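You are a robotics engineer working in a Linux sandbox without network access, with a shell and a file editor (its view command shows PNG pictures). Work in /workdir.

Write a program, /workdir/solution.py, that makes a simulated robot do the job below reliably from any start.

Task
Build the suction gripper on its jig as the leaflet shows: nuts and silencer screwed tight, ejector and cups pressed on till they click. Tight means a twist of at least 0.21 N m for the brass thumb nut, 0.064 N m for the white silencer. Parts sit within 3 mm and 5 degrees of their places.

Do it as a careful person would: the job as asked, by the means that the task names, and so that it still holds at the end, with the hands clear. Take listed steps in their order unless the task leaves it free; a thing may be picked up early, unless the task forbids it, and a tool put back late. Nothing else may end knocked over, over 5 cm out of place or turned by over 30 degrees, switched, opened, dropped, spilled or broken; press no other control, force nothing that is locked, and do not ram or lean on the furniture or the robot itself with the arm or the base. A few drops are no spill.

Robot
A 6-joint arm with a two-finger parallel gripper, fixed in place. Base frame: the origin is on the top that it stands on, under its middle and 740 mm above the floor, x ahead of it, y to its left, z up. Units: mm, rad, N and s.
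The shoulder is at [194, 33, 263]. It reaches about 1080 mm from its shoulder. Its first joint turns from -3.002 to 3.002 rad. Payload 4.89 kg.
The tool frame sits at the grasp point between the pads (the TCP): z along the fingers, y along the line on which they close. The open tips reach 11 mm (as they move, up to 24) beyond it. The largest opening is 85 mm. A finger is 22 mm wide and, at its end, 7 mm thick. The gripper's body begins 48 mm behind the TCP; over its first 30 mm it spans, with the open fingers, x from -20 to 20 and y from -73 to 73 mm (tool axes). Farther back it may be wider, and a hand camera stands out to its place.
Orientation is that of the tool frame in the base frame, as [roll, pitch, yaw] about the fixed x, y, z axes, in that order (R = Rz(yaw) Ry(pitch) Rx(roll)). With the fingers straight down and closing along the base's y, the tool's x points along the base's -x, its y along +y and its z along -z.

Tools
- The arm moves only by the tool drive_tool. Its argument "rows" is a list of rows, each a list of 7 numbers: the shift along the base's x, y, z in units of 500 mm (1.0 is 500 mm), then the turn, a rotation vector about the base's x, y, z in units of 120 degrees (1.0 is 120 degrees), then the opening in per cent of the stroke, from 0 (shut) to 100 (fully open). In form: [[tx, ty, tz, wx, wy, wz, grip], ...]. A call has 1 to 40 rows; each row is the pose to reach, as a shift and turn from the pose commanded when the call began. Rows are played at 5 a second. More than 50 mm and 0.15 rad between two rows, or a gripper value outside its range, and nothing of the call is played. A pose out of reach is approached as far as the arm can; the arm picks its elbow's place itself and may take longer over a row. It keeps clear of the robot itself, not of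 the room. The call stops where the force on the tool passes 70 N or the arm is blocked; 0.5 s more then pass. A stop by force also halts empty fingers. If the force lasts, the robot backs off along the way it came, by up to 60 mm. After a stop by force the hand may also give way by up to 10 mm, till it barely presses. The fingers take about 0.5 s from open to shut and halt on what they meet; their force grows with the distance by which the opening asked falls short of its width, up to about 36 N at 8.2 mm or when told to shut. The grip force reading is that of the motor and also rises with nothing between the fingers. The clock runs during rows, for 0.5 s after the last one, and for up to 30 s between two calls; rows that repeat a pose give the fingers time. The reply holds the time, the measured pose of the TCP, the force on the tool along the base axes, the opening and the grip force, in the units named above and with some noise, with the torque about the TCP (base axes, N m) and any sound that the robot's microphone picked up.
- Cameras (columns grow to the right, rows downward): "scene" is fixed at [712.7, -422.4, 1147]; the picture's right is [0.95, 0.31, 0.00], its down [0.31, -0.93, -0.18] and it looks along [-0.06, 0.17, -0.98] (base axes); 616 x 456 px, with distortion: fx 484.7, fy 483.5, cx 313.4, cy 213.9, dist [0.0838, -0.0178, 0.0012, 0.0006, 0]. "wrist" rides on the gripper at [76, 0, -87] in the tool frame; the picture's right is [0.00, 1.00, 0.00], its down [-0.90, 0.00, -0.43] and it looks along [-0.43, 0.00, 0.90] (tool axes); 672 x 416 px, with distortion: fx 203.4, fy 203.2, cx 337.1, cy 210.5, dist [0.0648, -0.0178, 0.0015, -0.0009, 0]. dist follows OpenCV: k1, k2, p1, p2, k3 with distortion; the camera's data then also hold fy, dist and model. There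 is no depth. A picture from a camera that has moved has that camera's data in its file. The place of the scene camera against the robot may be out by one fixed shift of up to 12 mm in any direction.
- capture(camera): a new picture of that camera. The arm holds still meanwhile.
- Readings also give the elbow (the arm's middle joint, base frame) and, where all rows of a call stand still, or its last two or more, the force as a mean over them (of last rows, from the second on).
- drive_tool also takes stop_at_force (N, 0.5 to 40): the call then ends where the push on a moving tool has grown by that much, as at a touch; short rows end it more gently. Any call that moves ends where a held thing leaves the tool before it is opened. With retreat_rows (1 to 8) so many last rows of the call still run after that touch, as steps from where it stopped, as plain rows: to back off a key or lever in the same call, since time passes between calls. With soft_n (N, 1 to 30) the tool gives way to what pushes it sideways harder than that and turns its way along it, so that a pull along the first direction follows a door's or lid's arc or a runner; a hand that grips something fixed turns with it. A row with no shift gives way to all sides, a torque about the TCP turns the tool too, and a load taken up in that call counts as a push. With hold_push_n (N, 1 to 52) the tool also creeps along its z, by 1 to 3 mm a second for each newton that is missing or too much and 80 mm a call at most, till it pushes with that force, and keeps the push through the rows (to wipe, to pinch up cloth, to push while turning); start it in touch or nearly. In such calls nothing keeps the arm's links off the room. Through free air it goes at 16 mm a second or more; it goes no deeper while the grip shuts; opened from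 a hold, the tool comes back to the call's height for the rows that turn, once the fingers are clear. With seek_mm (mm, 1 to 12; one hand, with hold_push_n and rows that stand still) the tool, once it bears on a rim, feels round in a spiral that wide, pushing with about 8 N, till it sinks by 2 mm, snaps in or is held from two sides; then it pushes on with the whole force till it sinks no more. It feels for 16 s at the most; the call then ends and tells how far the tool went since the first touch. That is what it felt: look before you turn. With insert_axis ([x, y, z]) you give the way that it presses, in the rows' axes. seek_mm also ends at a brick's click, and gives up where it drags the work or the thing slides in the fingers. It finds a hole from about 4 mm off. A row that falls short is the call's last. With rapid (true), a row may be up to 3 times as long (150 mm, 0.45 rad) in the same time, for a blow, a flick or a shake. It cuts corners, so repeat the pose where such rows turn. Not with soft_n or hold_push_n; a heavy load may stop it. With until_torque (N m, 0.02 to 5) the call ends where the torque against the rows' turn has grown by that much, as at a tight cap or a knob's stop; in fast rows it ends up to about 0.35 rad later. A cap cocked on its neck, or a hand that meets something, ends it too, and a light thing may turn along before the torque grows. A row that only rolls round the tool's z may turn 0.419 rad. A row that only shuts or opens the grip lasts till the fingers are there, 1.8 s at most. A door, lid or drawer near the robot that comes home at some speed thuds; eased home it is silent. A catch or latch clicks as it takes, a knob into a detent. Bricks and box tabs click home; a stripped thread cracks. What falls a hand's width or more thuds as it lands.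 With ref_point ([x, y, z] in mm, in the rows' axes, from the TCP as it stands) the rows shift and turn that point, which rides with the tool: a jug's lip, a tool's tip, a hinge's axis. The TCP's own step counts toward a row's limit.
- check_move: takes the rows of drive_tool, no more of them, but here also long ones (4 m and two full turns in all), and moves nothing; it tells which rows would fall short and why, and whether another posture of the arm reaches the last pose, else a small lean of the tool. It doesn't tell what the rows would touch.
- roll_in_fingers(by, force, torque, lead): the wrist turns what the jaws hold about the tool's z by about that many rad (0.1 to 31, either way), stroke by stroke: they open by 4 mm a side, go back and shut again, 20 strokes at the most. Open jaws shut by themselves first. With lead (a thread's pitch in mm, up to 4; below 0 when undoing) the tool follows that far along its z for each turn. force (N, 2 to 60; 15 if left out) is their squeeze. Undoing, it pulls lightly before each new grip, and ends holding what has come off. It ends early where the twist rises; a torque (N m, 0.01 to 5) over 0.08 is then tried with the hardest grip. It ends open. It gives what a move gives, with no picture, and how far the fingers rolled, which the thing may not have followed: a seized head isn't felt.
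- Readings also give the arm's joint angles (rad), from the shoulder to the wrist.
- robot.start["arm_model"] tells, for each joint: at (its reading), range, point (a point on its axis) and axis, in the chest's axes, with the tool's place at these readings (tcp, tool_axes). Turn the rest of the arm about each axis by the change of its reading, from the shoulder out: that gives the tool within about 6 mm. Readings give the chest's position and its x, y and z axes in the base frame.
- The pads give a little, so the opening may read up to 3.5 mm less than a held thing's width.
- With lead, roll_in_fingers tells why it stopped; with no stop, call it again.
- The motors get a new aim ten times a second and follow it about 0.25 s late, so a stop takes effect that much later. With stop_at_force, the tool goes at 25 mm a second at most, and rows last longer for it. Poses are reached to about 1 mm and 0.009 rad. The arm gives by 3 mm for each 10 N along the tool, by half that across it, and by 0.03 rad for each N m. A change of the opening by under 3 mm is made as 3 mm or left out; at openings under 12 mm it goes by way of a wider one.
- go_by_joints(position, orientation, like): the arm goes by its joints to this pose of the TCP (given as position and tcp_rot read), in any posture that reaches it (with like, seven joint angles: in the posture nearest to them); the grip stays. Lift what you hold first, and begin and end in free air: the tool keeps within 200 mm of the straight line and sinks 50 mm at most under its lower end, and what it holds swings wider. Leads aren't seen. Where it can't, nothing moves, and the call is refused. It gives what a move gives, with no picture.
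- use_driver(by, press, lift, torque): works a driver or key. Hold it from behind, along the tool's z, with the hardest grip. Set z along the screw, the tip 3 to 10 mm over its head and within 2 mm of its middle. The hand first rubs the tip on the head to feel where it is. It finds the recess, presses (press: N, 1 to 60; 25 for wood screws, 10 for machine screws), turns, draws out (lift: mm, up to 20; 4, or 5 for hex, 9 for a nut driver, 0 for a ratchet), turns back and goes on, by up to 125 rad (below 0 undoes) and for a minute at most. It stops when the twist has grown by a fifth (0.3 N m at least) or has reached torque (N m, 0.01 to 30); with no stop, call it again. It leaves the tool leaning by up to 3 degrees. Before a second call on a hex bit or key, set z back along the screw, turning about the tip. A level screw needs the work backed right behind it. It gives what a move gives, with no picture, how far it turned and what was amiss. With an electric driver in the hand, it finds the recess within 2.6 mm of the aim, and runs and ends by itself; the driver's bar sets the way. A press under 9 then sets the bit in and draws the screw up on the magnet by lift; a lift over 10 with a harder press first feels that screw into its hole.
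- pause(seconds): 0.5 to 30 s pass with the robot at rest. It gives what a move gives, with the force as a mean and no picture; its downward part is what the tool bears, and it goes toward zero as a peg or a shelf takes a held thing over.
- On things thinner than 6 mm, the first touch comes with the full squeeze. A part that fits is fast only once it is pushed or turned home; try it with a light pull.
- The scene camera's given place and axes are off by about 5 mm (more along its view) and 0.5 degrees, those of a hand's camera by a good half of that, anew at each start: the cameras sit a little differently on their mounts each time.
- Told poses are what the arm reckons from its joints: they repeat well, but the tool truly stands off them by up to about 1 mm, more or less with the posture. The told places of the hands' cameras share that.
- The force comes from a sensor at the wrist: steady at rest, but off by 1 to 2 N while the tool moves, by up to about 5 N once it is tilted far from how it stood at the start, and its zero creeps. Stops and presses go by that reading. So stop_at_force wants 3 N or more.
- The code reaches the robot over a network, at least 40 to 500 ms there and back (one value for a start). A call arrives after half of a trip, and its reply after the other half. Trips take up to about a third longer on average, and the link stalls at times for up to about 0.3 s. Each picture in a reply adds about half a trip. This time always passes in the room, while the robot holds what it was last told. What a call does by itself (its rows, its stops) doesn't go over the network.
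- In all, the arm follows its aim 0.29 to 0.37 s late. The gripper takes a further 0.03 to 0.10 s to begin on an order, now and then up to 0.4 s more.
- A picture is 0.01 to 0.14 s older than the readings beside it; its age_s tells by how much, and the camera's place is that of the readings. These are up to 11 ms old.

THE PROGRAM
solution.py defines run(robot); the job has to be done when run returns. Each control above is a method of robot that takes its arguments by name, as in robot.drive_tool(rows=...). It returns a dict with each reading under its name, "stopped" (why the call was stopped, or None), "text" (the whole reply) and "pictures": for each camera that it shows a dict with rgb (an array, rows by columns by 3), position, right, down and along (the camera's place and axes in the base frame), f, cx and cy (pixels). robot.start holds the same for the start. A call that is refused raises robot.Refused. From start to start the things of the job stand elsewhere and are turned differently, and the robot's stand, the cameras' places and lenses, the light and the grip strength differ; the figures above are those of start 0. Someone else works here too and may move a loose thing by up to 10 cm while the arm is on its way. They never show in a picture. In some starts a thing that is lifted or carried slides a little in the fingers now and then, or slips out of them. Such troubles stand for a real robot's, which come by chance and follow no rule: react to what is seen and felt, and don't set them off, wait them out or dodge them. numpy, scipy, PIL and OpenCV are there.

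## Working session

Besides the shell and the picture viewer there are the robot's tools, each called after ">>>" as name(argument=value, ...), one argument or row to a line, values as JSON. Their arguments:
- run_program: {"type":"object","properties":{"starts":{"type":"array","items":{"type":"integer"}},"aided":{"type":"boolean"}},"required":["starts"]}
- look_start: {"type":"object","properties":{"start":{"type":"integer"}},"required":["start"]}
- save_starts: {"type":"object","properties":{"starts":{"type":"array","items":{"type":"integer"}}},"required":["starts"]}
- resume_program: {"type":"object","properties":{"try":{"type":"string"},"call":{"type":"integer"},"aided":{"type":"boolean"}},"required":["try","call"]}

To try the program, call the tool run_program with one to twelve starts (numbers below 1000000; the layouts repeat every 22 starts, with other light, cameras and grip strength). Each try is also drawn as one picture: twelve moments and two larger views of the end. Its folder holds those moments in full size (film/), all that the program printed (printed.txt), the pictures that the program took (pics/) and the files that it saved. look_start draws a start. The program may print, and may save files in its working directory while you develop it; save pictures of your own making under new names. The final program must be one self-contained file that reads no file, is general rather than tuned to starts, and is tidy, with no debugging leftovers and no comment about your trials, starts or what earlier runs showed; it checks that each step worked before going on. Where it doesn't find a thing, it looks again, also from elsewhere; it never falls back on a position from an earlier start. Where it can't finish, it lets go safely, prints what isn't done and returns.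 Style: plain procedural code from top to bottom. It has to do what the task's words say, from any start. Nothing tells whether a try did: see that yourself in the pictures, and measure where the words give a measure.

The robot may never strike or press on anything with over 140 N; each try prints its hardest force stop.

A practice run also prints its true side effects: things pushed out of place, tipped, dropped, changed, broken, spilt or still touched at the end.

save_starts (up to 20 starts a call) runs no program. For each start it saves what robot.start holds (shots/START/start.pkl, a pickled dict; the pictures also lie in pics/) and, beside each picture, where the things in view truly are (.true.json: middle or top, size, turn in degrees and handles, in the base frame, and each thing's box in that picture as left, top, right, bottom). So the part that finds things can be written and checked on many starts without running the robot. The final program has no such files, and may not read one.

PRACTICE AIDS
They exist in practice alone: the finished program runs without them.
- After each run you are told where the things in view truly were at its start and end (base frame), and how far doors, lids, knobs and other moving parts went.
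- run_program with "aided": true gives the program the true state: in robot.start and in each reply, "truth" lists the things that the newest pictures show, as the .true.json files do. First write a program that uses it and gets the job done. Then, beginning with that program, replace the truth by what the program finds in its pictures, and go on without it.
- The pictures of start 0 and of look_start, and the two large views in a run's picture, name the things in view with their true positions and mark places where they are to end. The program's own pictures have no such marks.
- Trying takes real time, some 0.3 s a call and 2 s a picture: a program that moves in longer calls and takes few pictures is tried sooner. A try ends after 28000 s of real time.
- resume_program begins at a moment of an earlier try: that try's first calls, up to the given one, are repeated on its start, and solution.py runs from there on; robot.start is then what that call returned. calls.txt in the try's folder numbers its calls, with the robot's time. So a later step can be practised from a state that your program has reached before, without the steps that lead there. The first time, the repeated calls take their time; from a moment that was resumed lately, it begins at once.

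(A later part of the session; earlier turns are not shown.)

```bash
cd /workdir && cat src/f_handle.py
```

```text
# ---------------------------------------------------------------- looking around

def look_around(place, distance, count):
    views = []
    for _ in range(count):
        views.append(look_at(place, distance, views))
    return views


def find_bench():
    """Finds the jig, the leaflet and the board, and with the jig the true seat of the hand camera."""
    scene = make_view(W['robot'].capture(camera='scene')['pictures']['scene'])
    W['tone'] = np.log(np.median(scene['image'], (0, 1)) + 10)
    W['jig'], score = find_jig([scene])
    if score < 0.5:
        raise Trouble('the jig is not to be seen')
    note_bench_tone([scene])
    sightings = [find_leaflet([scene])]
    travel(raised(W['aim'], 400), 85)
    high = look_at(W['jig'][:3, 3], 540)
    note_bench_tone([high])
    W['jig'], _ = search([high], jig_marks(13), W['jig'], (40, 40, 0.2), (10, 10, 0.07))
    W['board'], _ = find_board([high])
    W['leaflet'], _ = max(sightings + [find_leaflet([high])], key=lambda found: found[1])
    if (inverse(W['jig']) @ W['board'])[0, 3] < 0:
        W['jig'] = W['jig'] @ flat(0, 0, 0, np.pi)
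    views = [high] + look_around(apply(W['jig'], (0, 0, 35)), 230, 3)
    if not calibrate(views):
        raise Trouble('the views of the jig do not agree')
    note_bench_tone(views[1:])
    fit_leaflet(views)
    return views


def fit_leaflet(views):
    face, share = fit(LEAFLET, W['leaflet'] @ LEAFLET_LEAN, views, LYING, spreads=(8, 6) + COARSE)
    if share > 0.35:
        W['leaflet'] = face @ inverse(LEAFLET_LEAN)
    return share > 0.35


def survey(distance, views=()):
    """Looks over the whole bench for the board and the loose parts."""
    views, step = list(views), 0.8 * distance
    for row, y in enumerate(np.arange(-140, 141, 0.7 * distance)):
        for x in np.arange(-290, 560, step)[::1 - 2 * (row % 2)]:
            try:
                views.append(look_at(apply(W['jig'], (x, y, 0)), distance))
            except NoRoom:
                continue
    board, _ = find_board(views)
    W['board'], _ = max((fit(BOARD, board @ flat(0, 0, 0, yaw), views, LYING) for yaw in (0, np.pi)), key=lambda found: found[1])
    scan(views, W['jig'] @ flat(50, 0), (620, 330))
    known = [middle_of(t) for t in loose() if t['score'] > 0.4]
    known += [corner for form, pose in fixtures() for corner in apply(pose, form['points'][::20])]
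    hull = cv2.convexHull(np.float32(known)[:, :2].copy())
    grid = apply(W['jig'], [(x, y, 0) for x in range(-450, 600, 30) for y in range(-300, 301, 30)])
    W['spots'] += [spot for spot in grid if cv2.pointPolygonTest(hull, spot[:2], False) >= 0]


def inspect(thing):
    """Looks closely at a part. Gives it as it truly lies, or None, after a wider look, if it is not there."""
    place = middle_of(thing)
    views = look_around(place, 190, 1)
    for least in (0.4, 0.33, 0.25):
        views.append(look_at(place, 190, views))
        scan(views, flat(*place[:2]), (70, 70))
        found = [t for t in loose(thing['kind']) if np.linalg.norm(middle_of(t) - place) < 60]
        nearest = min(found, key=lambda t: np.linalg.norm(middle_of(t) - place) / t['score'] ** 2, default=None)
        if nearest is None:
            break
        if nearest['score'] > least:
            return nearest
    W['things'] = [t for t in W['things'] if t is not thing]
    scan(look_around(place, 300, 2), flat(*place[:2]), (170, 170))
    return None


def locate(kind):
    """A loose part of this kind, freshly seen from near by."""
    for distance in (None, 330, 240):
        if distance:
            survey(distance)
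        for _ in range(3):
            thing = loose(kind) and inspect(max(loose(kind), key=lambda t: t['score']))
            if thing:
                return thing
    raise Trouble(f'no loose {kind} is to be found')


def colour_at(kind, pose, view, others):
    view['sight'] = clear_sight(view, others, apply(pose, body_points(kind))[:, 2].mean())
    return colour_match(kind, pose, [view])[0]


# ---------------------------------------------------------------- picking up and setting down

def pick(thing, tool, width, opening):
    kind, others = thing['kind'], scenery(thing)
    W['misses'].append(tool)
    travel(shifted(tool, HOVER * UP), opening)
    view = look()
    freedom = STANDING if kind in ROUND and abs(thing['pose'][2, 2]) > 0.93 else LYING
    pose, share = fit(SHAPES[kind], thing['pose'], [view], freedom, others)
    if share < 0.25 or colour_at(kind, pose, view, others) < 0.1 or np.linalg.norm(pose[:3, 3] - thing['pose'][:3, 3]) > 6:
        raise Trouble(f'the {kind} is not where it was')
    tool, thing['pose'] = pose @ inverse(thing['pose']) @ tool, pose
    settle(shifted(tool, 20 * UP))
    lift(-20, 5, stop_at_force=6)
    if W['tool'][2, 3] > tool[2, 3] + 3:
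        raise Trouble(f'the fingers met something above the {kind}')
    set_grip(0)
    if not holding() or not (0.45 * width if kind == 'cup' else width - 7) < W['opening'] < width + 3:
        raise Trouble(f'the fingers did not close on the {kind}')
    W.update(held=thing, in_hand=squared(kind, inverse(W['tool']) @ pose), width=width)
    lift(HOVER)
    W['misses'].pop()


def measure_in_hand(view):
    """Sees how the part sits in the fingers, which it may have slid in."""
    form, tool = SHAPES[W['held']['kind']], W['tool']
    fits = []
    for doubt, (x, z, swivel), spreads in ((0, (1, 0.05, 0.002), FINE), (0.06, (0.05, 8, 0.002), COARSE), (0.13, (8, 8, 0.3), (6, 5) + COARSE)):
        pose, share = fit(form, tool @ W['in_hand'], [view], (x, 0.1, z, 0.002, swivel, 0.002), spreads=spreads, axes=tool[:3, :3])
        fits.append((share - doubt, pose))
    W['in_hand'] = inverse(tool) @ max(fits, key=lambda found: found[0])[1]


def ease_off(free):
    """Lifts until the tool presses no harder than it did in free air."""
    for _ in range(5):
        push = W['reply']['force'][2] - free
        if push < 2.5:
            break
        lift(0.28 * push)


def let_go():
    thing, W['held'] = W['held'], None
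    thing['pose'] = W['tool'] @ W['in_hand']
    set_grip(W['width'] + 10)


def set_aside():
    """Sets the held part down on a free spot of the bench, as nearly upright as the grip allows."""
    thing, kind = W['held'], W['held']['kind']
    pose, others = W['tool'] @ W['in_hand'], room()
    _, axes = best_rest(kind, pose, W['tool'], W['width'])
    axes = pose[:3, :3] if axes is None else axes
    spots = [(np.linalg.norm(spot - pose[:3, 3]) / 100 + (90 - gap(spot[None] + 5 * UP, others, enough=90.0)) / 8, spot) for spot in W['spots']]
    rests = [resting(kind, (1e4, 0), turn(yaw * UP) @ axes) for yaw in np.arange(12) * np.pi / 6]
    poses = [(cost, shifted(rest, spot - (1e4, 0, 0))) for cost, spot in spots if cost < 14 for rest in rests]

    def hindrance(rest):
        upright = [frame(apply(rest, SHAPES[kind]['middle']) + 15 * UP, tool_axes(yaw_of(rest) + yaw)) for yaw in (0, np.pi)]
        roomy = gap(apply(rest, SHAPES[kind]['points'][::5]), others) > 18
        return 0 if roomy and max(arm_gap(tool, others) for tool in upright) > 15 else np.inf

    rest = best_put(poses, thing, W['in_hand'], W['width'], hindrance)
    crowded = rest is None
    if crowded:
        rest = thing['pose']
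    travel(shifted(rest @ inverse(W['in_hand']), HOVER * UP))
    measure_in_hand(look())
    tool = rest @ inverse(W['in_hand'])
    settle(shifted(tool, 30 * UP))
    free = W['reply']['force'][2]
    lift(-22, 5, stop_at_force=5) or lift(-14, 1.5, stop_at_force=3.5)
    if W['tool'][2, 3] > tool[2, 3] + 6:
        W['spots'] = [spot for spot in W['spots'] if np.linalg.norm(spot[:2] - rest[:2, 3]) > 70]
        raise Trouble(f'something lies where the {kind} was to go')
    ease_off(free)
    let_go()
    lift(HOVER)
    if crowded:
        raise NoRoom(f'there is no free spot for the {kind}')


def move_aside(thing):
    grip = best_grip(thing, final=False)
    if grip is None:
        raise NoRoom(f"there is no room to grip the {thing['kind']}")
    pick(thing, *grip)
    set_aside()


# ---------------------------------------------------------------- the leaflet

def leaflet_hold(path):
    """The tool's pose on the leaflet's top edge, in the leaflet's frame, that the arm can follow the path with, or None."""
    others = scenery() + [(STAND, np.eye(4))]

    def hindrance(hold):
        gaps = [arm_gap(pose @ hold @ frame(-back * UP), others + [(LEAFLET_ROOM, pose @ LEAFLET_LEAN)]) for pose in path for back in (0, 70)]
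        return 0 if min(gaps) > 10 else np.inf

    holds = [LEAFLET_LEAN @ frame((x, 2, 296), turn(np.pi * heading(yaw))) for x in (0, -30, 30) for yaw in (0, np.pi / 2)]
    return cheapest([(abs(hold[0, 3]) / 10 + wrist_cost(path[0] @ hold), hold) for hold in holds], hindrance)


def carry_leaflet(goal):
    """Takes the leaflet by its top edge and stands it at the goal."""
    views = look_around(apply(W['leaflet'] @ LEAFLET_LEAN, (0, 0, 200)), 380, 2)
    if not fit_leaflet(views):
        W['leaflet'], _ = find_leaflet(views)
        raise Trouble('the leaflet is not where it was')
    start = W['leaflet']
    path = [shifted(pose, 8 * UP) for pose in [start] + straight(start, goal, 20.0)]
    hold = leaflet_hold(path)
    if hold is None:
        raise Trouble('the leaflet is out of reach')
    travel(start @ hold @ frame(-70 * UP), 50)
    try:
        if move(start @ hold, 10, stop_at_force=5):
            raise Trouble('the fingers met the leaflet too early')
        free = W['reply']['force'][2]
        set_grip(0)
        if not drive([pose @ hold for pose in path]):
            move(shifted(goal @ hold, -3 * UP), 1.5, stop_at_force=4)
            ease_off(free)
        W['leaflet'] = flat(*(W['tool'] @ inverse(hold))[:2, 3], 0, yaw_of(W['tool'] @ inverse(hold)))
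    finally:
        set_grip(50)
        move(W['aim'] @ frame(-70 * UP), 20)
    if not fit_leaflet(look_around(apply(W['leaflet'] @ LEAFLET_LEAN, (0, 0, 200)), 380, 1)):
        raise Trouble('the leaflet did not come along')
    return np.linalg.norm(W['leaflet'][:2, 3] - goal[:2, 3]) < 15


def leaflet_in_way():
    """Whether the arm would meet the leaflet over a corner of the jig or over one of the parts."""
    places = [apply(W['jig'], (95 * s, 80 * t, 70)) for s, t in product(BOTH, BOTH)] + [middle_of(t) for t in loose() if t['score'] > 0.3]
    for place in places:
        inward = np.arctan2(*(SHOULDER - place)[1::-1])
        tools = [frame(place + 20 * UP, tool_axes(inward, lean)) for lean in sorted(np.arange(-4, 5) * 0.2, key=abs)]
        tools = [tool for tool in tools if in_range(joints_for(tool))]
        if tools and arm_gap(tools[0], [(LEAFLET_ROOM, W['leaflet'] @ LEAFLET_LEAN)]) < 0:
            return True
    return False


def make_room():
    """Moves the leaflet along the bench, away from the arm, as far as the bench is bare."""
    home, along = W['leaflet'], W['jig'][:3, 0]
    view = look_at(apply(home, (380, 90, 0)), 380)
    sight, by = clear_sight(view, room()), 0
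    while by < 320:
        strip = apply(home, [(210, y, 0) for y in range(0, 200, 8)]) + (by + 30) * along
        pixels = project(view, strip)[None]
        taken = sample(sight, pixels) * in_picture(view, pixels) * (1 - sample(layers(view)['bench'], pixels))
        if taken.sum() > 4 or gap(strip + 5 * UP, scenery()) < 10 or leaflet_hold([home, shifted(home, (by + 30) * along)]) is None:
            break
        by += 10
    if by < 40:
        raise Trouble('the leaflet has nowhere to go')
    W['leaflet_home'] = home
    until_done(carry_leaflet, shifted(home, by * along))


# ---------------------------------------------------------------- fitting the parts

FITS = {  # the height above its place at which a part meets the rim, and how far it then sinks freely
    'spine': (10, 10), 'rail': (23, 23), 'nut': (9.2, 1.6), 'ejector': (10, 9),
    'silencer': (8, 3), 'sleeve': (31.5, 31.5), 'cup': (9, 8)}
THREADS = {'nut': (1.25, 7.5, 0.4), 'silencer': (0.9, 2.7, 0.15)}  # pitch, length, and a torque well above what counts as tight


def seats(kind, goal):
    return [(0, goal @ flat(0, 0, 0, yaw)) for yaw in np.arange(0, 6.2, np.pi / 12 if kind in ROUND else np.pi)]


def feel_in(kind, seat):
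    """Taps the held part around its place, the likeliest spot first, until it sinks in. The seat is the tool's.

    The first tap is made beside the place, to feel how high the rim is.
    """
    rim, sink = FITS[kind]
    span = np.arange(-4.5, 4.6, 0.25)
    spots = np.stack(np.meshgrid(span, span), -1)
    odds = (1 + (spots ** 2).sum(-1) / 1.8) ** -2
    move(shifted(seat, 3.5 * seat[:3, 1] + (rim + 8) * UP))
    lift(-12, 1.5, stop_at_force=3.5)
    rim = W['tool'][2, 3] - seat[2, 3] if W['tool'][2, 3] - seat[2, 3] > rim - 3 else rim
    for tap in range(40):
        spot = spots.reshape(-1, 2)[np.argmax(cv2.GaussianBlur(odds, (0, 0), 1.9))]
        out, above = shifted(W['aim'], (seat[2, 3] + rim + 2.5 - W['aim'][2, 3]) * UP), shifted(seat, np.r_[spot, rim + 2.5])
        down = straight(above, shifted(above, -(sink + 5) * UP), 1.5)
        drive(straight(W['aim'], out, 4.0) + [out, above, above] + down, stop_at_force=3.5)
        if 1.5 < seat[2, 3] + rim - W['tool'][2, 3] < sink - 1:
            lift(down[-1][2, 3] - W['aim'][2, 3], 2.0, stop_at_force=10)
        elif kind == 'cup' and seat[2, 3] + rim - W['tool'][2, 3] < 1.5 and tap % 8 == 0:
            drive([W['aim']] * 3, hold_push_n=10, seek_mm=3.5)
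            W['aim'] = W['tool']
        if seat[2, 3] + rim - W['tool'][2, 3] > max(0.6 * sink, sink - 2.2):
            return
        odds *= 1 - 0.85 * np.exp(-(((spots - W['tool'][:2, 3] + seat[:2, 3]) ** 2).sum(-1) / 0.6 ** 2) ** 2)
    raise Trouble(f'the {kind} does not go in')


def press(kind, free, clicks):
    """Pushes straight down until one more click has been heard."""
    lift(-16, 1.2, stop_at_force=28)
    for _ in range(5):
        if W['heard'].count('snap') == clicks and W['reply']['force'][2] - free < 45:
            lift(-2)
    ease_off(free)
    if W['heard'].count('snap') == clicks:
        raise Trouble(f'the {kind} did not click')


def press_again(thing):
    """Pushes a part that may have come unlatched home again, with the finger tips on its top."""
    opening = 36 if thing['kind'] == 'ejector' else 0
    top = apply(thing['pose'], (0, 0, 2 * SHAPES[thing['kind']]['half'][2] + tip_reach(opening) + 15))
    tools = [frame(top, tool_axes(yaw_of(thing['pose']) + side * np.pi / 2)) for side in BOTH]
    travel(shifted(min(tools, key=wrist_cost), HOVER * UP), opening)
    lift(-HOVER)
    lift(-30, 1.5, stop_at_force=28)
    lift(HOVER)
    return True


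def roll(by, **options):
    reply = note_reply(W['robot'].roll_in_fingers(by=by, **options))
    W['aim'], W['grip'] = W['tool'], W['opening']
    return abs(reply.get('fingers rolled', 0)), 'rose to the torque' in (reply['stopped'] or '')


def screw(thing):
    """Turns the held part in until the twist has twice risen to its torque. One that jams early is taken off again."""
    (pitch, length, torque), stops, depth = THREADS[thing['kind']], 0, 0.0
    thing['pose'], W['held'] = W['tool'] @ W['in_hand'], None
    for _ in range(7):
        rolled, tight = roll(25, lead=pitch, torque=torque)
        depth, stops = depth + rolled * pitch / (2 * np.pi), stops + tight
        if stops == 2:
            break
    if stops == 2 and depth > 0.6 * length:
        return depth
    for _ in range(3 * (stops == 2)):
        roll(-20, lead=-pitch, torque=2 * torque)
        if holding():
            W.update(held=thing, grip=0)
            break
    raise Trouble(f"the {thing['kind']} does not screw in")


def fit_part(base, offset):
    """Brings the held part to its place on the base, or on the jig, and makes it fast there."""
    thing, kind = W['held'], W['held']['kind']
    goal = (base['pose'] if base else W['jig']) @ offset
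    pose = best_put(seats(kind, goal), thing, W['in_hand'], W['width'])
    if pose is None:
        raise NoRoom(f"the hand does not get to the {kind}'s place")
    travel(shifted(pose @ inverse(W['in_hand']), (FITS[kind][0] + 30) * UP))
    view = look()
    measure_in_hand(view)
    if base:
        others = scenery(base) + [(SHAPES[kind], W['tool'] @ W['in_hand'])]
        seen, share = fit(SHAPES[base['kind']], base['pose'], [view], (2, 2, 0.02, 0.0005, 0.0005, 0.02), others, (3,) + FINE)
        if share > 0.3:
            pose, base['pose'] = seen @ inverse(base['pose']) @ pose, seen
    free, clicks = W['reply']['force'][2], W['heard'].count('snap')
    feel_in(kind, pose @ inverse(W['in_hand']))
    if kind in ('ejector', 'cup'):
        press(kind, free, clicks)
    ease_off(free)
    if kind in THREADS:
        screw(thing)
    else:
        let_go()
    lift(HOVER)
    view, others = look(), scenery(thing)
    seen, _ = fit(SHAPES[kind], pose, [view], (2, 2, 0.02, 0.0005, 0.0005, 0.02), others, FINE)
    if colour_at(kind, seen, view, others) < 0.08 and colour_at(kind, pose, look_at(pose[:3, 3], 190, [view]), others) < 0.08:
        W['things'] = [t for t in W['things'] if t is not thing]
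        scan(look_around(pose[:3, 3] * (1, 1, 0), 320, 2), W['jig'], (300, 300))
        raise Trouble(f'the {kind} is not in its place')
    thing.update(pose=seen, placed=True)
    return thing


# ---------------------------------------------------------------- the job

def recover(trouble):
    """Gets the hand free and empty after a step that failed, and makes room if that was lacking."""
    thing = W['held']
    if thing is not None and not holding():
        W['things'], W['held'] = [t for t in W['things'] if t is not thing], None
    if W['held'] is None:
        set_grip(max(W['grip'], W['opening'], W['width'] + 6))
    place = W['tool'][:3, 3] * (1, 1, 0)
    if gap(apply(W['tool'], hand_points(W['opening'])), room(), enough=20.0) < 20 or W['tool'][2, 3] < 70:
        lift(HOVER, 10)
    if W['held'] is not None:
        set_aside()
    elif thing is not None:
        scan(look_around(place, 320, 2), flat(*place[:2]), (220, 220))
    if isinstance(trouble, NoRoom) and 'leaflet' in W and 'leaflet_home' not in W and W['spots']:
        make_room()


def until_done(step, *arguments):
    """Repeats a step, recovering from what goes wrong in it, until it gives a result."""
    trouble, failures = None, 0
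    for _ in range(40):
        try:
            if trouble is not None:
                recover(trouble)
            trouble = None
            result = step(*arguments)
            if result:
                return result
        except Trouble as failure:
            trouble, failures = failure, failures + 1
            print(f'Trying again: {trouble}.')
            if failures > 9:
                break
    raise Trouble(str(trouble or 'a step makes no headway'))


def awkward(thing):
    """Whether the growing gripper would cover the part, or might bar the leaning arm that the part needs."""
    on_jig = (np.abs(apply(inverse(W['jig']), middle_of(thing))[:2]) < JIG['half'][:2] + 5).all()
    return on_jig or (thing['kind'] in ROUND and best_grip(thing, final=True) is None)


def lay_out(tried):
    """Stands one awkward part in the open. True once there is none left that is worth another try."""
    for thing in sorted(loose(), key=lambda t: -t['score']):
        if thing['score'] > 0.2 and sum(np.linalg.norm(middle_of(thing) - place) < 20 for place in tried) < 3 and awkward(thing):
            tried.append(middle_of(thing))
            thing = inspect(thing)
            if thing and awkward(thing):
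                move_aside(thing)
            return False
    return True


def mount(kind, base, offset):
    """Fits a part of this kind and gives it back; one that lies badly is first only stood where it can be gripped."""
    goal = (base['pose'] if base else W['jig']) @ offset
    width, height, depth = GRIPS[kind]
    in_hand = inverse(frame((height + tip_reach(width) - depth) * UP, tool_axes(0)))
    if best_put(seats(kind, goal), None, in_hand, width) is None:
        raise NoRoom(f"the hand does not get to the {kind}'s place")
    thing = locate(kind)
    grip = best_grip(thing, final=True)
    if grip is None:
        return move_aside(thing)
    pick(thing, *grip)
    return fit_part(base, offset)


def build():
    survey(330, until_done(find_bench)[1:])
    if leaflet_in_way():
        make_room()
        survey(330)
    until_done(lay_out, [])
    spine = until_done(mount, 'spine', None, flat(0, 0, 40))
    rails = [until_done(mount, 'rail', spine, flat(95 * side, 0, 16, np.pi / 2)) for side in BOTH]
    for side in BOTH:
        until_done(mount, 'nut', spine, flat(95 * side, 0, 30))
    ejector = until_done(mount, 'ejector', spine, flat(0, 0, 16))
    until_done(mount, 'silencer', ejector, flat(0, 0, 18))
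    for (kind, height), rail, end in product((('sleeve', 14), ('cup', 36)), rails, BOTH):
        until_done(mount, kind, rail, flat(80 * end, 0, height))
    for thing in W['things']:
        if 'pop' in W['heard'] and thing['placed'] and thing['kind'] in ('ejector', 'cup'):
            until_done(press_again, thing)


def tidy_up():
    if W['held'] is not None:
        recover(None)
    if 'leaflet_home' in W:
        until_done(carry_leaflet, W['leaflet_home'])
    travel(raised(W['aim'], 330), 85)


def run(robot):
    W.clear()
    W.update(robot=robot, eye=np.eye(4), things=[], spots=[], misses=[], held=None, grip=85.0, width=0.0, heard='')
    note_reply(robot.start)
    W.update(aim=W['tool'], mount=inverse(W['tool']) @ make_view(robot.start['pictures']['wrist'])['told'])
    for stage in (build, tidy_up):
        try:
            stage()
        except (Trouble, robot.Refused) as trouble:
            print(f'Giving up: {trouble}.')
    missing = {kind: count - sum(t['placed'] for t in W['things'] if t['kind'] == kind) for kind, count in COUNTS.items()}
    missing = ', '.join(f'{count} x {kind}' for kind, count in missing.items() if count)
    print(f'Not fitted: {missing}.' if missing else 'The gripper is built.')
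```

```bash
cd /workdir && cat t24.py t20.py dv.py sm.sh mkck.py x8.py; cat mock.py; ls runs
```

```text
from t20 import *
for ns,pl in (((276,279),(1079,4)),((288,291),(1079,4)),((300,303),(1079,4)),((664,667),(764,-207)),((756,759),(764,-207)),((766,769),(764,-207)),((783,786),(735,-188)),((789,793),(735,-188)),((796,799),(735,-188)),((803,807),(735,-188)),((793,796,799),(735,-188))):
    rescan('026_start51',ns,pl)
rescan('026_start57',(305,308),(1101,-132))
from dv import *
def tell(truth,t):
    m=middle_of(t); c=[x for x in truth or [] if x['name'].endswith(t['kind']) and np.linalg.norm(x['centre']-m)<30]
    d=f"{t['kind']}{m.round().astype(int)} T{np.degrees(tilt_of(t['pose'])):.0f} {t['score']:.2f}={t['colour']:.2f}*{t['share']:.2f}"
    if not c: return 'FALSE '+d
    x=min(c,key=lambda x:np.linalg.norm(x['centre']-m)); return d+f" err{(m-x['centre']).round(1)} T{x['tilt']}"
def rescan(run,ns,place,reach=70):
    V=[pks(f'runs/{run}/v{n:04d}.pkl') for n in ns]; old=list(W['things']); t0=time.time(); scan(V,flat(*place),(reach,reach))
    print('%.1fs'%(time.time()-t0),' | '.join(tell(V[-1]['truth'],t) for t in W['things'] if not any(t is x for x in old))); return V
import pickle, json, glob, sys, time
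from mont import mont
for _f in sorted(glob.glob('/workdir/src/[a-y]_*.py')): exec(compile(open(_f).read(),_f,'exec'),globals())
W['eye']=np.eye(4)
np.set_printoptions(suppress=True,precision=2,linewidth=170)
def pk(f):
    P=pickle.load(open(f,'rb')); return make_view(P,frame(P['tcp'],P['R']),P['w'])
def overlay(view,items,others=(),zoom=3,box=None,pad=15):
    E=[seen_edges(f,p,view,others)[1] for f,p in items]; A=np.concatenate(E+[np.zeros((0,2))])
    if box is None:
        if len(A)==0: return np.zeros((50,50,3),np.uint8)
        box=np.r_[np.maximum(A.min(0)-pad,0),A.max(0)+pad].astype(int)
    im=view['image'][box[1]:box[3],box[0]:box[2],::-1].clip(0,255).astype(np.uint8)
    if zoom>20: zoom=zoom/max(im.shape[:2])
    im=cv2.resize(im,None,fx=zoom,fy=zoom,interpolation=cv2.INTER_CUBIC)
    for k,e in enumerate(E):
      for u in e: cv2.circle(im,tuple(np.round(((u-box[:2]+.5)*zoom-.5)*8).astype(int)),6,[(0,255,0),(255,0,255),(0,255,255)][k%3],-1,cv2.LINE_AA,3)
    return im
def pp(T): return f"{T[:3,3].round(2)} yaw {np.degrees(yaw_of(T)):.2f} ax {T[:3,2].round(3)}"
def pks(f):
    P=pickle.load(open(f,'rb')); W.update(P['state'])
    if P['rgb'].ndim<3: P['rgb']=cv2.imdecode(P['rgb'],1)
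    v=make_view(P,frame(P['tcp'],P['R']),P['w']) if P['camera']=='wrist' else make_view(P); v['truth']=P['truth']; v['raw']=np.asarray(P['rgb']); return v
def crop(v,point,half=45,zoom=4):
    u=np.round(project(v,np.array(point,float))).astype(int); im=cv2.copyMakeBorder(v['raw'][...,::-1].copy(),200,200,200,200,0)
    return cv2.resize(im[u[1]+200-half:u[1]+200+half,u[0]+200-half:u[0]+200+half],None,fx=zoom,fy=zoom,interpolation=cv2.INTER_CUBIC)
import kin
def true_things(s):
    out=[]
    for t in kin.truth(s%22):
        k=t['name'].split()[-1]; c=np.array(t['centre'],float); yaw=np.radians(t['yaw'])
        if k not in SHAPES: continue
        if t['tilt']<5: pose=flat(c[0],c[1],t['foot_top_z'][0],yaw+(np.pi/2 if k=='rail' else 0))
        else: pose=frame(c,turn(swing(UP,heading(yaw+np.pi))*t['tilt']/90))@frame(-SHAPES[k]['middle'])
        out.append({'kind':k,'pose':pose,'tilt':t['tilt'],'c':c})
    return out
def true_leaflet(s):
    L=[t for t in kin.truth(s%22) if t['name']=='leaflet']
    return flat(*L[0]['centre'][:2],0,np.radians(L[0]['yaw']))@flat(0,-96) if L else None
#!/bin/bash
# short summary of a run's log
grep -v "^      #" runs/$1/log.txt | grep -v "^  colour\|^  picked\|^  feel" | sed 's/ tool \[.*ax/ tool ax/; s/  */ /g' | cut -c1-${2:-170}
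import sys
print('CK=',repr(open(f'runs/{sys.argv[1]}/ck_{sys.argv[2]}.pkl','rb').read()))
def run(robot):
    restore(robot,CK)
    rails=[t for t in W['things'] if t['kind']=='rail']
    try:
      for k,d in enumerate(((2,0),(0,1.5),(-1.5,-1),(1,-2))):
        base=rails[(k+1)//2%2]; goal=base['pose']@flat(80*BOTH[(k+1)%2],0,36)
        thing=locate('cup'); pick(thing,*best_grip(thing,True))
        pose=best_put(seats('cup',goal),thing,W['in_hand'],W['width']); seat=pose@inverse(W['in_hand'])
        log('seat',pp(seat),W['opening'],W['robot'].clock)
        travel(shifted(seat,seat[:3,:2]@d+40*UP)); free=W['reply']['force'][2]
        for i in range(2):
            move(shifted(seat,seat[:3,:2]@d+13*UP)); lift(-6,1.5,stop_at_force=3.5); t=W['robot'].clock
            log('  d touch',apply(inverse(seat),W['tool'][:3,3]),W['opening'])
            drive([W['aim']]*3,hold_push_n=10,seek_mm=3.5); W['aim']=W['tool']
            log('  d seek',apply(inverse(seat),W['tool'][:3,3]),W['opening'],W['reply']['force'],W['robot'].clock-t,W['reply']['stopped'],W['heard'])
            if W['tool'][2,3]-seat[2,3]<5: break
        try: press('cup',free)
        except Trouble as e: log('  d',e)
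        log('  d pressed',apply(inverse(seat),W['tool'][:3,3]),W['opening'],W['reply']['force'])
        let_go(); lift(50); thing['placed']=True
    except BaseException: log(traceback.format_exc())
from dv import *
import dv, os
G=dv.__dict__
JIGS={0:(600,-110),1:(500,-360),2:(650,-10),3:(500,-260),4:(550,-310),5:(550,-60),6:(537.4,99,45),7:(600,-160),8:(500,-260),9:(500,-360),10:(600,-60),11:(500,-360),12:(450,-310),13:(650,-110),14:(500,-360),15:(360.6,417.2,45),16:(450,-310),17:(550,-160),18:(550,-60),19:(608.1,169.7,45),20:(537.7,28,45),21:(600,40)}
rng=np.random.default_rng(0)
class R:
    Refused=ZeroDivisionError
    def __init__(s,n):
        s.start=pickle.load(open(f'/workdir/shots/{n}/start.pkl','rb')); s.T=frame(s.start['position'],Rotation.from_euler('xyz',s.start['tcp_rot']).as_matrix()); s.aim=s.T
        s.m=inverse(s.T)@make_view(s.start['pictures']['wrist'])['told']
        j=JIGS[n]; s.jig=flat(j[0],j[1],0,np.radians(j[2]) if len(j)>2 else 0); s.board=s.jig@flat(305,-40.5); s.leaf=true_leaflet(n)
        if s.leaf is None: s.leaf=s.jig@flat(20,200)
        W.clear(); W.update(jig=s.jig,board=s.board); s.things=true_things(n); s.held=None; s.w=85.; s.calls=0; s.pics=0; s.rows=0; s.ev=[]; s.F=0; s.hit=set(); s.leafheld=None
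        if os.environ.get('FLIP'):
            for kind in os.environ['FLIP'].split(','):
                t=[t for t in s.things if t['kind']==kind][0]; t['pose']=resting(kind,middle_of(t),t['pose'][:3,:3]@turn((np.pi/(2 if kind in('rail','spine') else 1),0,0)))
    def reply(s,stopped=None,**k):
        s.calls+=1
        return dict(position=s.T[:3,3].round(1).tolist(),tcp_rot=Rotation.from_matrix(s.T[:3,:3]).as_euler('xyz').round(3).tolist(),text='',stopped=stopped,grip_width=s.w,finger_force=30. if s.held or s.leafheld is not None else 0.,force=[0,0,0],**k)
    def stop_height(s,p,force):
        k=s.held['kind']; sp=s.jig@flat(0,0,40)
        goals={'spine':[(0,0,0)],'rail':[(95*a,0,16) for a in BOTH],'nut':[(95*a,0,30) for a in BOTH],'ejector':[(0,0,16)],'silencer':[(0,0,34)],'sleeve':[(95*a,80*b,30) for a in BOTH for b in BOTH],'cup':[(95*a,80*b,52) for a in BOTH for b in BOTH]}[k]
        for g in apply(sp,goals):
            d=np.linalg.norm(g[:2]-p[:2,3])
            if d<6 and p[2,3]>g[2]-3 and tilt_of(p)<.1: return g[2]+(FITS[k][0] if d>0.8 and p[2,3]>g[2]+FITS[k][0]-1.6 or d>2 else 0 if force>20 else FITS[k][0]-FITS[k][1])
        return resting(k,apply(p,SHAPES[k]['middle']),p[:3,:3])[2,3]
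    def drive_tool(s,rows,stop_at_force=None,**kw):
        assert 1<=len(rows)<=40; base=s.aim; prev=base; stopped=None; k={}
        for r in rows:
            s.rows+=1
            T=frame(base[:3,3]+500*np.array(r[:3]),turn(np.radians(120)*np.array(r[3:6]))@base[:3,:3]); d=inverse(prev)@T
            assert np.linalg.norm(d[:3,3])<=50 and np.linalg.norm(turn_of(d[:3,:3]))<=.15,(d,len(rows)); prev=T
            q=joints_for(T)
            if q is None or (q<(-2.96,-.6,.035,-1.15,0,-3.05)).any() or (q>(2.96,1.95,2.86,4.76,2.96,3.05)).any(): s.hit.add('range')
            else:
                _,c,rad=arm_at(q)
                if gap(c,[(LEAFLET,s.leaf@LEAFLET_LEAN)],rad)<0: s.hit.add('arm-leaflet')
            if s.held:
                p=T@s.ih; h=s.stop_height(p,stop_at_force or 0) if T[2,3]<s.T[2,3]-.01 else -99
                if p[2,3]<h:
                    T=shifted(T,(h-p[2,3])*UP); stopped='force'
                    if (stop_at_force or 0)>20: k['heard']='snap'
                s.held['pose']=T@s.ih
            if s.leafheld is not None:
                s.leaf=T@s.leafheld
                if s.leaf[2,3]<-.5: T=shifted(T,-s.leaf[2,3]*UP); s.leaf=T@s.leafheld; stopped='force'
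            s.T=s.aim=T; want=r[6]*.85
            if s.leafheld is not None:
                if want>10: s.leafheld=None; s.w=want; s.ev.append('leaflet->%s'%(inverse(s.jig)@s.leaf)[:2,3].round())
            elif s.held:
                if want>s.w+3: s.release(); s.w=want
            elif want<s.w-8 and (want==0 or abs(want-31)<.01) and len(rows)==3:
                t=min(s.things,key=lambda t:np.linalg.norm(middle_of(t)-apply(T,(0,0,15))))
                if T[2,3]>200: s.leafheld=inverse(T)@s.leaf; s.w=3.; continue
                s.held=t; s.ih=squared(t['kind'],inverse(T)@t['pose']); s.w=np.ptp(apply(s.ih,SHAPES[t['kind']]['points'])[:,1])-1 if t['kind'] in ROUND or abs(s.ih[1,2])<.5 else 2*GRIPS[t['kind']][1]
                if t['kind']=='cup': s.w=26
                s.note=f"{t['kind']}({np.linalg.norm(middle_of(t)[:2]-(60,0)):.0f} T{np.degrees(tilt_of(t['pose'])):.0f} L{np.degrees(angle_between(T[:3,2],-UP)):.0f}"
            else: s.w=want
            if T[2,3]<200 and gap(apply(T,hand_shape(round(s.w))['points']),[(JIG,s.jig),(LEAFLET,s.leaf@LEAFLET_LEAN)]+[(SHAPES[t['kind']],t['pose']) for t in s.things if t is not s.held])<-1: s.hit.add(f'hand@{s.calls}')
            if stopped: break
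        return s.reply(stopped,**k)
    def release(s):
        t=s.held; s.held=None; tl=tilt_of(t['pose'])
        if t['pose'][2,3]<35:
            s.ev.append(s.note+f"->T{np.degrees(tl):.0f} L{np.degrees(angle_between(s.T[:3,2],-UP)):.0f})")
            if 0.5<tl<2.1 and t['kind'] in ROUND:
                a=t['pose'][:3,2]; t['pose']=resting(t['kind'],middle_of(t),turn(swing(UP,a)*(0.94 if t['kind']=='cup' else 0.8 if t['kind']=='nut' and tl<1.28 else np.pi/2)/tl))
        else: t['fixed']=True
    def roll_in_fingers(s,by,lead,torque):
        if s.held: t=s.held; t['pose']=shifted(t['pose'],(FITS[t['kind']][1]-FITS[t['kind']][0])*UP); s.T=s.aim=shifted(s.T,(FITS[t['kind']][1]-FITS[t['kind']][0])*UP); s.release(); s.w+=10
        return s.reply('the twist at the wrist rose to the torque asked for',**{'fingers rolled':19.})
    def capture(s,camera):
        s.pics+=1; a=s.T@s.m
        return {'pictures':{camera:dict(s.start['pictures'][camera],**(dict(position=a[:3,3],right=a[:3,0],down=a[:3,1],along=a[:3,2]) if camera=='wrist' else {}))}}
def near(kind,pose):
    c=[t for t in rb.things if t['kind']==kind and np.linalg.norm(middle_of(t)-apply(pose,SHAPES[kind]['middle']))<9]; return c[0] if c else None
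def m_fit(form,pose,views,freedom,others=(),spreads=0,axes=0):
    if form is BOARD: return rb.board,.7
    if form is LEAFLET: return rb.leaf@LEAFLET_LEAN,.7
    k=[k for k in SHAPES if SHAPES[k] is form][0]; t=near(k,pose)
    if not t: return pose,0.
    return shifted(pose,middle_of(t)-apply(pose,form['middle'])+np.r_[rng.normal(0,.4,2),0]),.7
def m_scan(views,centre,reach):
    within=lambda t:(np.abs(apply(inverse(centre),middle_of(t))[:2])<reach).all()
    W['things']=[t for t in W['things'] if t['placed'] or t is W['held'] or not within(t)]+[dict(kind=t['kind'],pose=t['pose'],score=rng.uniform(.5,.7),placed=False) for t in rb.things if within(t) and not t.get('fixed') and t is not rb.held]
def m_layers(view):
    im=np.ones(view['image'].shape[:2],np.float32); P=project(view,apply(rb.jig,list(product((560,760),(230,430),(0,90)))))
    cv2.fillConvexPoly(im,cv2.convexHull(np.int32(P[P[:,0]>-90])),0); return {'bench':im}
G.update(fit=m_fit,scan=m_scan,colour_at=lambda k,p,v,o:0.7*bool(near(k,p)),find_jig=lambda v:(rb.jig,1),search=lambda *a:(rb.jig,1),find_board=lambda v:(rb.board,1),find_leaflet=lambda v:(rb.leaf,1),calibrate=lambda v:True,note_bench_tone=lambda v:0,layers=m_layers)
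if __name__=='__main__':
  for n in map(int,sys.argv[1:]):
    rb=R(n); t=time.time(); G['print']=lambda *a:rb.ev.append('['+' '.join(map(str,a)).replace('Trying again: ','')+']'); run(rb)
    print(n,'%.0fs'%(time.time()-t),rb.calls,rb.pics,rb.rows,rb.hit or '',*rb.ev,flush=True)
003_start4
004_start4
005_start4
006_start11
007_start11
008_start11
009_start11
010_start11
011_start11
012_start11
013_start11
014_start11
015_start11
016_start11
017_start11
018_start11
019_start11
020_start11
021_start11
022_start0
022_start1
022_start12
022_start15
022_start18
022_start20
022_start24
022_start32
022_start35
022_start36
022_start7
022_start9
023_start0
023_start12
023_start18
023_start20
023_start23
023_start36
023_start7
023_start9
024_start11
025_start11
026_start45
026_start51
026_start57
027_start11
028_start11
029_start11
```

```bash
cd /workdir && (OMP_NUM_THREADS=1 python3 mock.py 0 2 4 6 8 10 12 14 16 18 20 > mock_a.txt 2>&1 &) ; OMP_NUM_THREADS=1 timeout 560 python3 mock.py 1 3 5 7 9 11 13 15 17 19 21 > mock_b.txt 2>&1; cat mock_a.txt mock_b.txt
```

```text
0 31s 468 108 2350  silencer(797 T90 L34->T0 L56) nut(646 T16 L20->T0 L13) sleeve(1005 T0 L23->T0 L23) rail(267 T0 L11->T0 L11) ejector(180 T0 L34->T0 L34) [The gripper is built.]
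2 33s 448 112 2152  nut(939 T0 L11->T0 L11) silencer(652 T90 L46->T0 L44) sleeve(960 T0 L11->T0 L11) cup(1044 T0 L34->T0 L34) nut(875 T47 L0->T0 L47) rail(268 T0 L11->T0 L11) [The gripper is built.]
4 43s 510 131 2502  leaflet->[240. 220.] cup(949 T0 L11->T0 L11) sleeve(672 T0 L0->T0 L0) sleeve(508 T0 L0->T0 L0) silencer(792 T90 L46->T0 L44) sleeve(978 T0 L23->T0 L23) nut(592 T0 L0->T0 L0) cup(666 T0 L0->T0 L0) leaflet->[-80. 220.] [The gripper is built.]
6 2s 30 14 204  [Giving up: the leaflet has nowhere to go.] [Not fitted: 1 x spine, 2 x rail, 2 x nut, 1 x ejector, 1 x silencer, 4 x sleeve, 4 x cup.]
8 32s 416 115 2114  leaflet->[304. 222.] cup(938 T0 L11->T0 L11) silencer(973 T90 L46->T0 L44) rail(272 T0 L11->T0 L11) leaflet->[-16. 222.] [The gripper is built.]
10 34s 472 116 2309  sleeve(1032 T90 L34->T90 L34) sleeve(784 T90 L46->T0 L44) sleeve(417 T90 L46->T0 L44) silencer(638 T90 L0->T90 L0) silencer(552 T90 L46->T0 L44) rail(278 T0 L11->T0 L11) ejector(188 T0 L23->T0 L23) [The gripper is built.]
12 30s 450 119 2297  leaflet->[141. 171.] nut(426 T0 L0->T0 L0) silencer(680 T90 L34->T0 L56) rail(279 T0 L11->T0 L11) ejector(239 T0 L46->T0 L46) leaflet->[  1. 171.] [The gripper is built.]
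14 48s 523 139 2560  leaflet->[330. 212.] sleeve(925 T0 L11->T0 L11) cup(526 T0 L0->T0 L0) nut(948 T0 L11->T0 L11) cup(928 T0 L11->T0 L11) silencer(844 T90 L23->T0 L67) sleeve(682 T90 L0->T90 L0) sleeve(673 T90 L46->T0 L44) nut(857 T46 L0->T0 L46) cup(715 T0 L11->T0 L11) leaflet->[ 80. 212.] [The gripper is built.]
16 54s 533 139 2699  leaflet->[323. 193.] silencer(756 T90 L46->T0 L44) sleeve(421 T90 L0->T90 L0) sleeve(418 T90 L34->T0 L56) sleeve(501 T0 L34->T0 L34) cup(552 T0 L0->T0 L0) cup(1015 T0 L23->T0 L23) rail(265 T0 L11->T0 L11) ejector(282 T0 L11->T0 L11) cup(924 T0 L11->T0 L11) leaflet->[ 13. 193.] [The gripper is built.]
18 39s 442 116 2116  cup(653 T54 L0->T0 L54) sleeve(940 T0 L11->T0 L11) cup(844 T180 L34->T90 L56) cup(806 T54 L23->T0 L31) silencer(938 T90 L46->T0 L44) ejector(273 T0 L11->T0 L11) sleeve(628 T0 L34->T0 L34) [The gripper is built.]
20 79s 231 74 1281  leaflet->[324. 227.] cup(479 T0 L0->T0 L0) sleeve(984 T0 L23->T0 L23) silencer(789 T90 L46->T0 L44) rail(277 T0 L11->T0 L11) [there is no room to grip the rail.] [there is no room to grip the rail.] [there is no room to grip the rail.] [there is no room to grip the rail.] [there is no room to grip the rail.] [there is no room to grip the rail.] [there is no room to grip the rail.] [there is no room to grip the rail.] [there is no room to grip the rail.] [there is no room to grip the rail.] [Giving up: there is no room to grip the rail.] leaflet->[ 64. 227.] [Not fitted: 1 x rail, 2 x nut, 1 x ejector, 1 x silencer, 4 x sleeve, 4 x cup.]
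1 35s 494 123 2559  leaflet->[284. 223.] cup(972 T0 L11->T0 L11) nut(538 T0 L0->T0 L0) silencer(752 T90 L34->T0 L56) sleeve(584 T0 L0->T0 L0) sleeve(1043 T0 L34->T0 L34) leaflet->[-36. 223.] [The gripper is built.]
3 137s 1055 258 4573  leaflet->[197. 172.] cup(1001 T0 L23->T0 L23) sleeve(569 T0 L0->T0 L0) sleeve(955 T0 L11->T0 L11) sleeve(495 T0 L34->T0 L34) silencer(884 T90 L0->T90 L0) silencer(901 T90 L0->T90 L0) silencer(901 T90 L0->T90 L0) silencer(901 T90 L0->T90 L0) rail(282 T0 L11->T0 L11) ejector(281 T0 L11->T0 L11) silencer(901 T90 L0->T90 L0) silencer(901 T90 L0->T90 L0) silencer(901 T90 L0->T90 L0) silencer(901 T90 L0->T90 L0) silencer(902 T90 L0->T90 L0) silencer(901 T90 L0->T90 L0) silencer(901 T90 L0->T90 L0) silencer(901 T90 L0->T90 L0) silencer(901 T90 L0->T90 L0) silencer(901 T90 L0->T90 L0) silencer(901 T90 L0->T90 L0) silencer(901 T90 L0->T90 L0) silencer(901 T90 L0->T90 L0) silencer(901 T90 L0->T90 L0) silencer(901 T90 L0->T90 L0) silencer(901 T90 L0->T90 L0) silencer(900 T90 L0->T90 L0) silencer(901 T90 L0->T90 L0) silencer(901 T90 L0->T90 L0) silencer(901 T90 L0->T90 L0) silencer(901 T90 L0->T90 L0) silencer(901 T90 L0->T90 L0) silencer(901 T90 L0->T90 L0) silencer(901 T90 L0->T90 L0) silencer(900 T90 L0->T90 L0) silencer(901 T90 L0->T90 L0) silencer(900 T90 L0->T90 L0) silencer(902 T90 L0->T90 L0) silencer(901 T90 L0->T90 L0) silencer(901 T90 L0->T90 L0) silencer(901 T90 L0->T90 L0) silencer(901 T90 L0->T90 L0) silencer(902 T90 L0->T90 L0) silencer(901 T90 L0->T90 L0) silencer(901 T90 L0->T90 L0) silencer(901 T90 L0->T90 L0) silencer(900 T90 L0->T90 L0) silencer(901 T90 L0->T90 L0) silencer(901 T90 L0->T90 L0) silencer(901 T90 L0->T90 L0) [Giving up: a step makes no headway.] leaflet->[-13. 172.] [Not fitted: 1 x silencer, 4 x sleeve, 4 x cup.]
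5 29s 420 108 2055  cup(988 T0 L23->T0 L23) silencer(829 T90 L34->T0 L56) spine(282 T0 L11->T0 L11) rail(215 T0 L23->T0 L23) ejector(124 T0 L46->T0 L46) [The gripper is built.]
7 35s 489 124 2362  cup(734 T152 L0->T90 L62) sleeve(737 T90 L11->T90 L11) sleeve(729 T90 L46->T0 L44) cup(900 T54 L0->T0 L54) silencer(1019 T90 L46->T0 L44) cup(982 T0 L23->T0 L23) cup(605 T0 L0->T0 L0) rail(279 T0 L11->T0 L11) ejector(167 T0 L34->T0 L34) [The gripper is built.]
9 32s 497 123 2533  leaflet->[304. 218.] sleeve(1003 T0 L23->T0 L23) cup(948 T0 L11->T0 L11) silencer(622 T90 L34->T0 L56) sleeve(662 T0 L0->T0 L0) sleeve(1041 T0 L34->T0 L34) leaflet->[ 24. 218.] [The gripper is built.]
11 2s 28 14 176  [Giving up: the leaflet has nowhere to go.] [Not fitted: 1 x spine, 2 x rail, 2 x nut, 1 x ejector, 1 x silencer, 4 x sleeve, 4 x cup.]
13 29s 444 112 2146  silencer(1049 T94 L46->T94 L46) sleeve(667 T0 L0->T0 L0) silencer(766 T90 L34->T0 L56) nut(1040 T0 L34->T0 L34) sleeve(681 T0 L0->T0 L0) ejector(246 T0 L11->T0 L11) [The gripper is built.]
15 43s 421 112 2073  cup(999 T0 L23->T0 L23) cup(622 T0 L0->T0 L0) silencer(800 T90 L46->T0 L44) sleeve(494 T0 L0->T0 L0) rail(250 T0 L23->T0 L23) ejector(178 T0 L46->T0 L46) [The gripper is built.]
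17 35s 390 104 1887  nut(971 T0 L11->T0 L11) silencer(688 T90 L46->T0 L44) rail(256 T0 L11->T0 L11) ejector(137 T0 L34->T0 L34) [The gripper is built.]
19 40s 522 139 2565  leaflet->[320. 200.] silencer(703 T90 L46->T0 L44) sleeve(728 T0 L0->T0 L0) nut(655 T0 L0->T0 L0) cup(948 T0 L11->T0 L11) cup(542 T0 L0->T0 L0) sleeve(611 T90 L0->T90 L0) sleeve(655 T90 L46->T0 L44) cup(1057 T0 L46->T0 L46) ejector(284 T0 L11->T0 L11) leaflet->[ 20. 200.] [The gripper is built.]
21 36s 501 116 2448  sleeve(1027 T0 L34->T0 L34) silencer(701 T90 L34->T90 L34) silencer(363 T90 L46->T0 L44) cup(960 T0 L11->T0 L11) cup(478 T0 L0->T0 L0) cup(562 T0 L0->T0 L0) ejector(165 T0 L34->T0 L34) [The gripper is built.]
```

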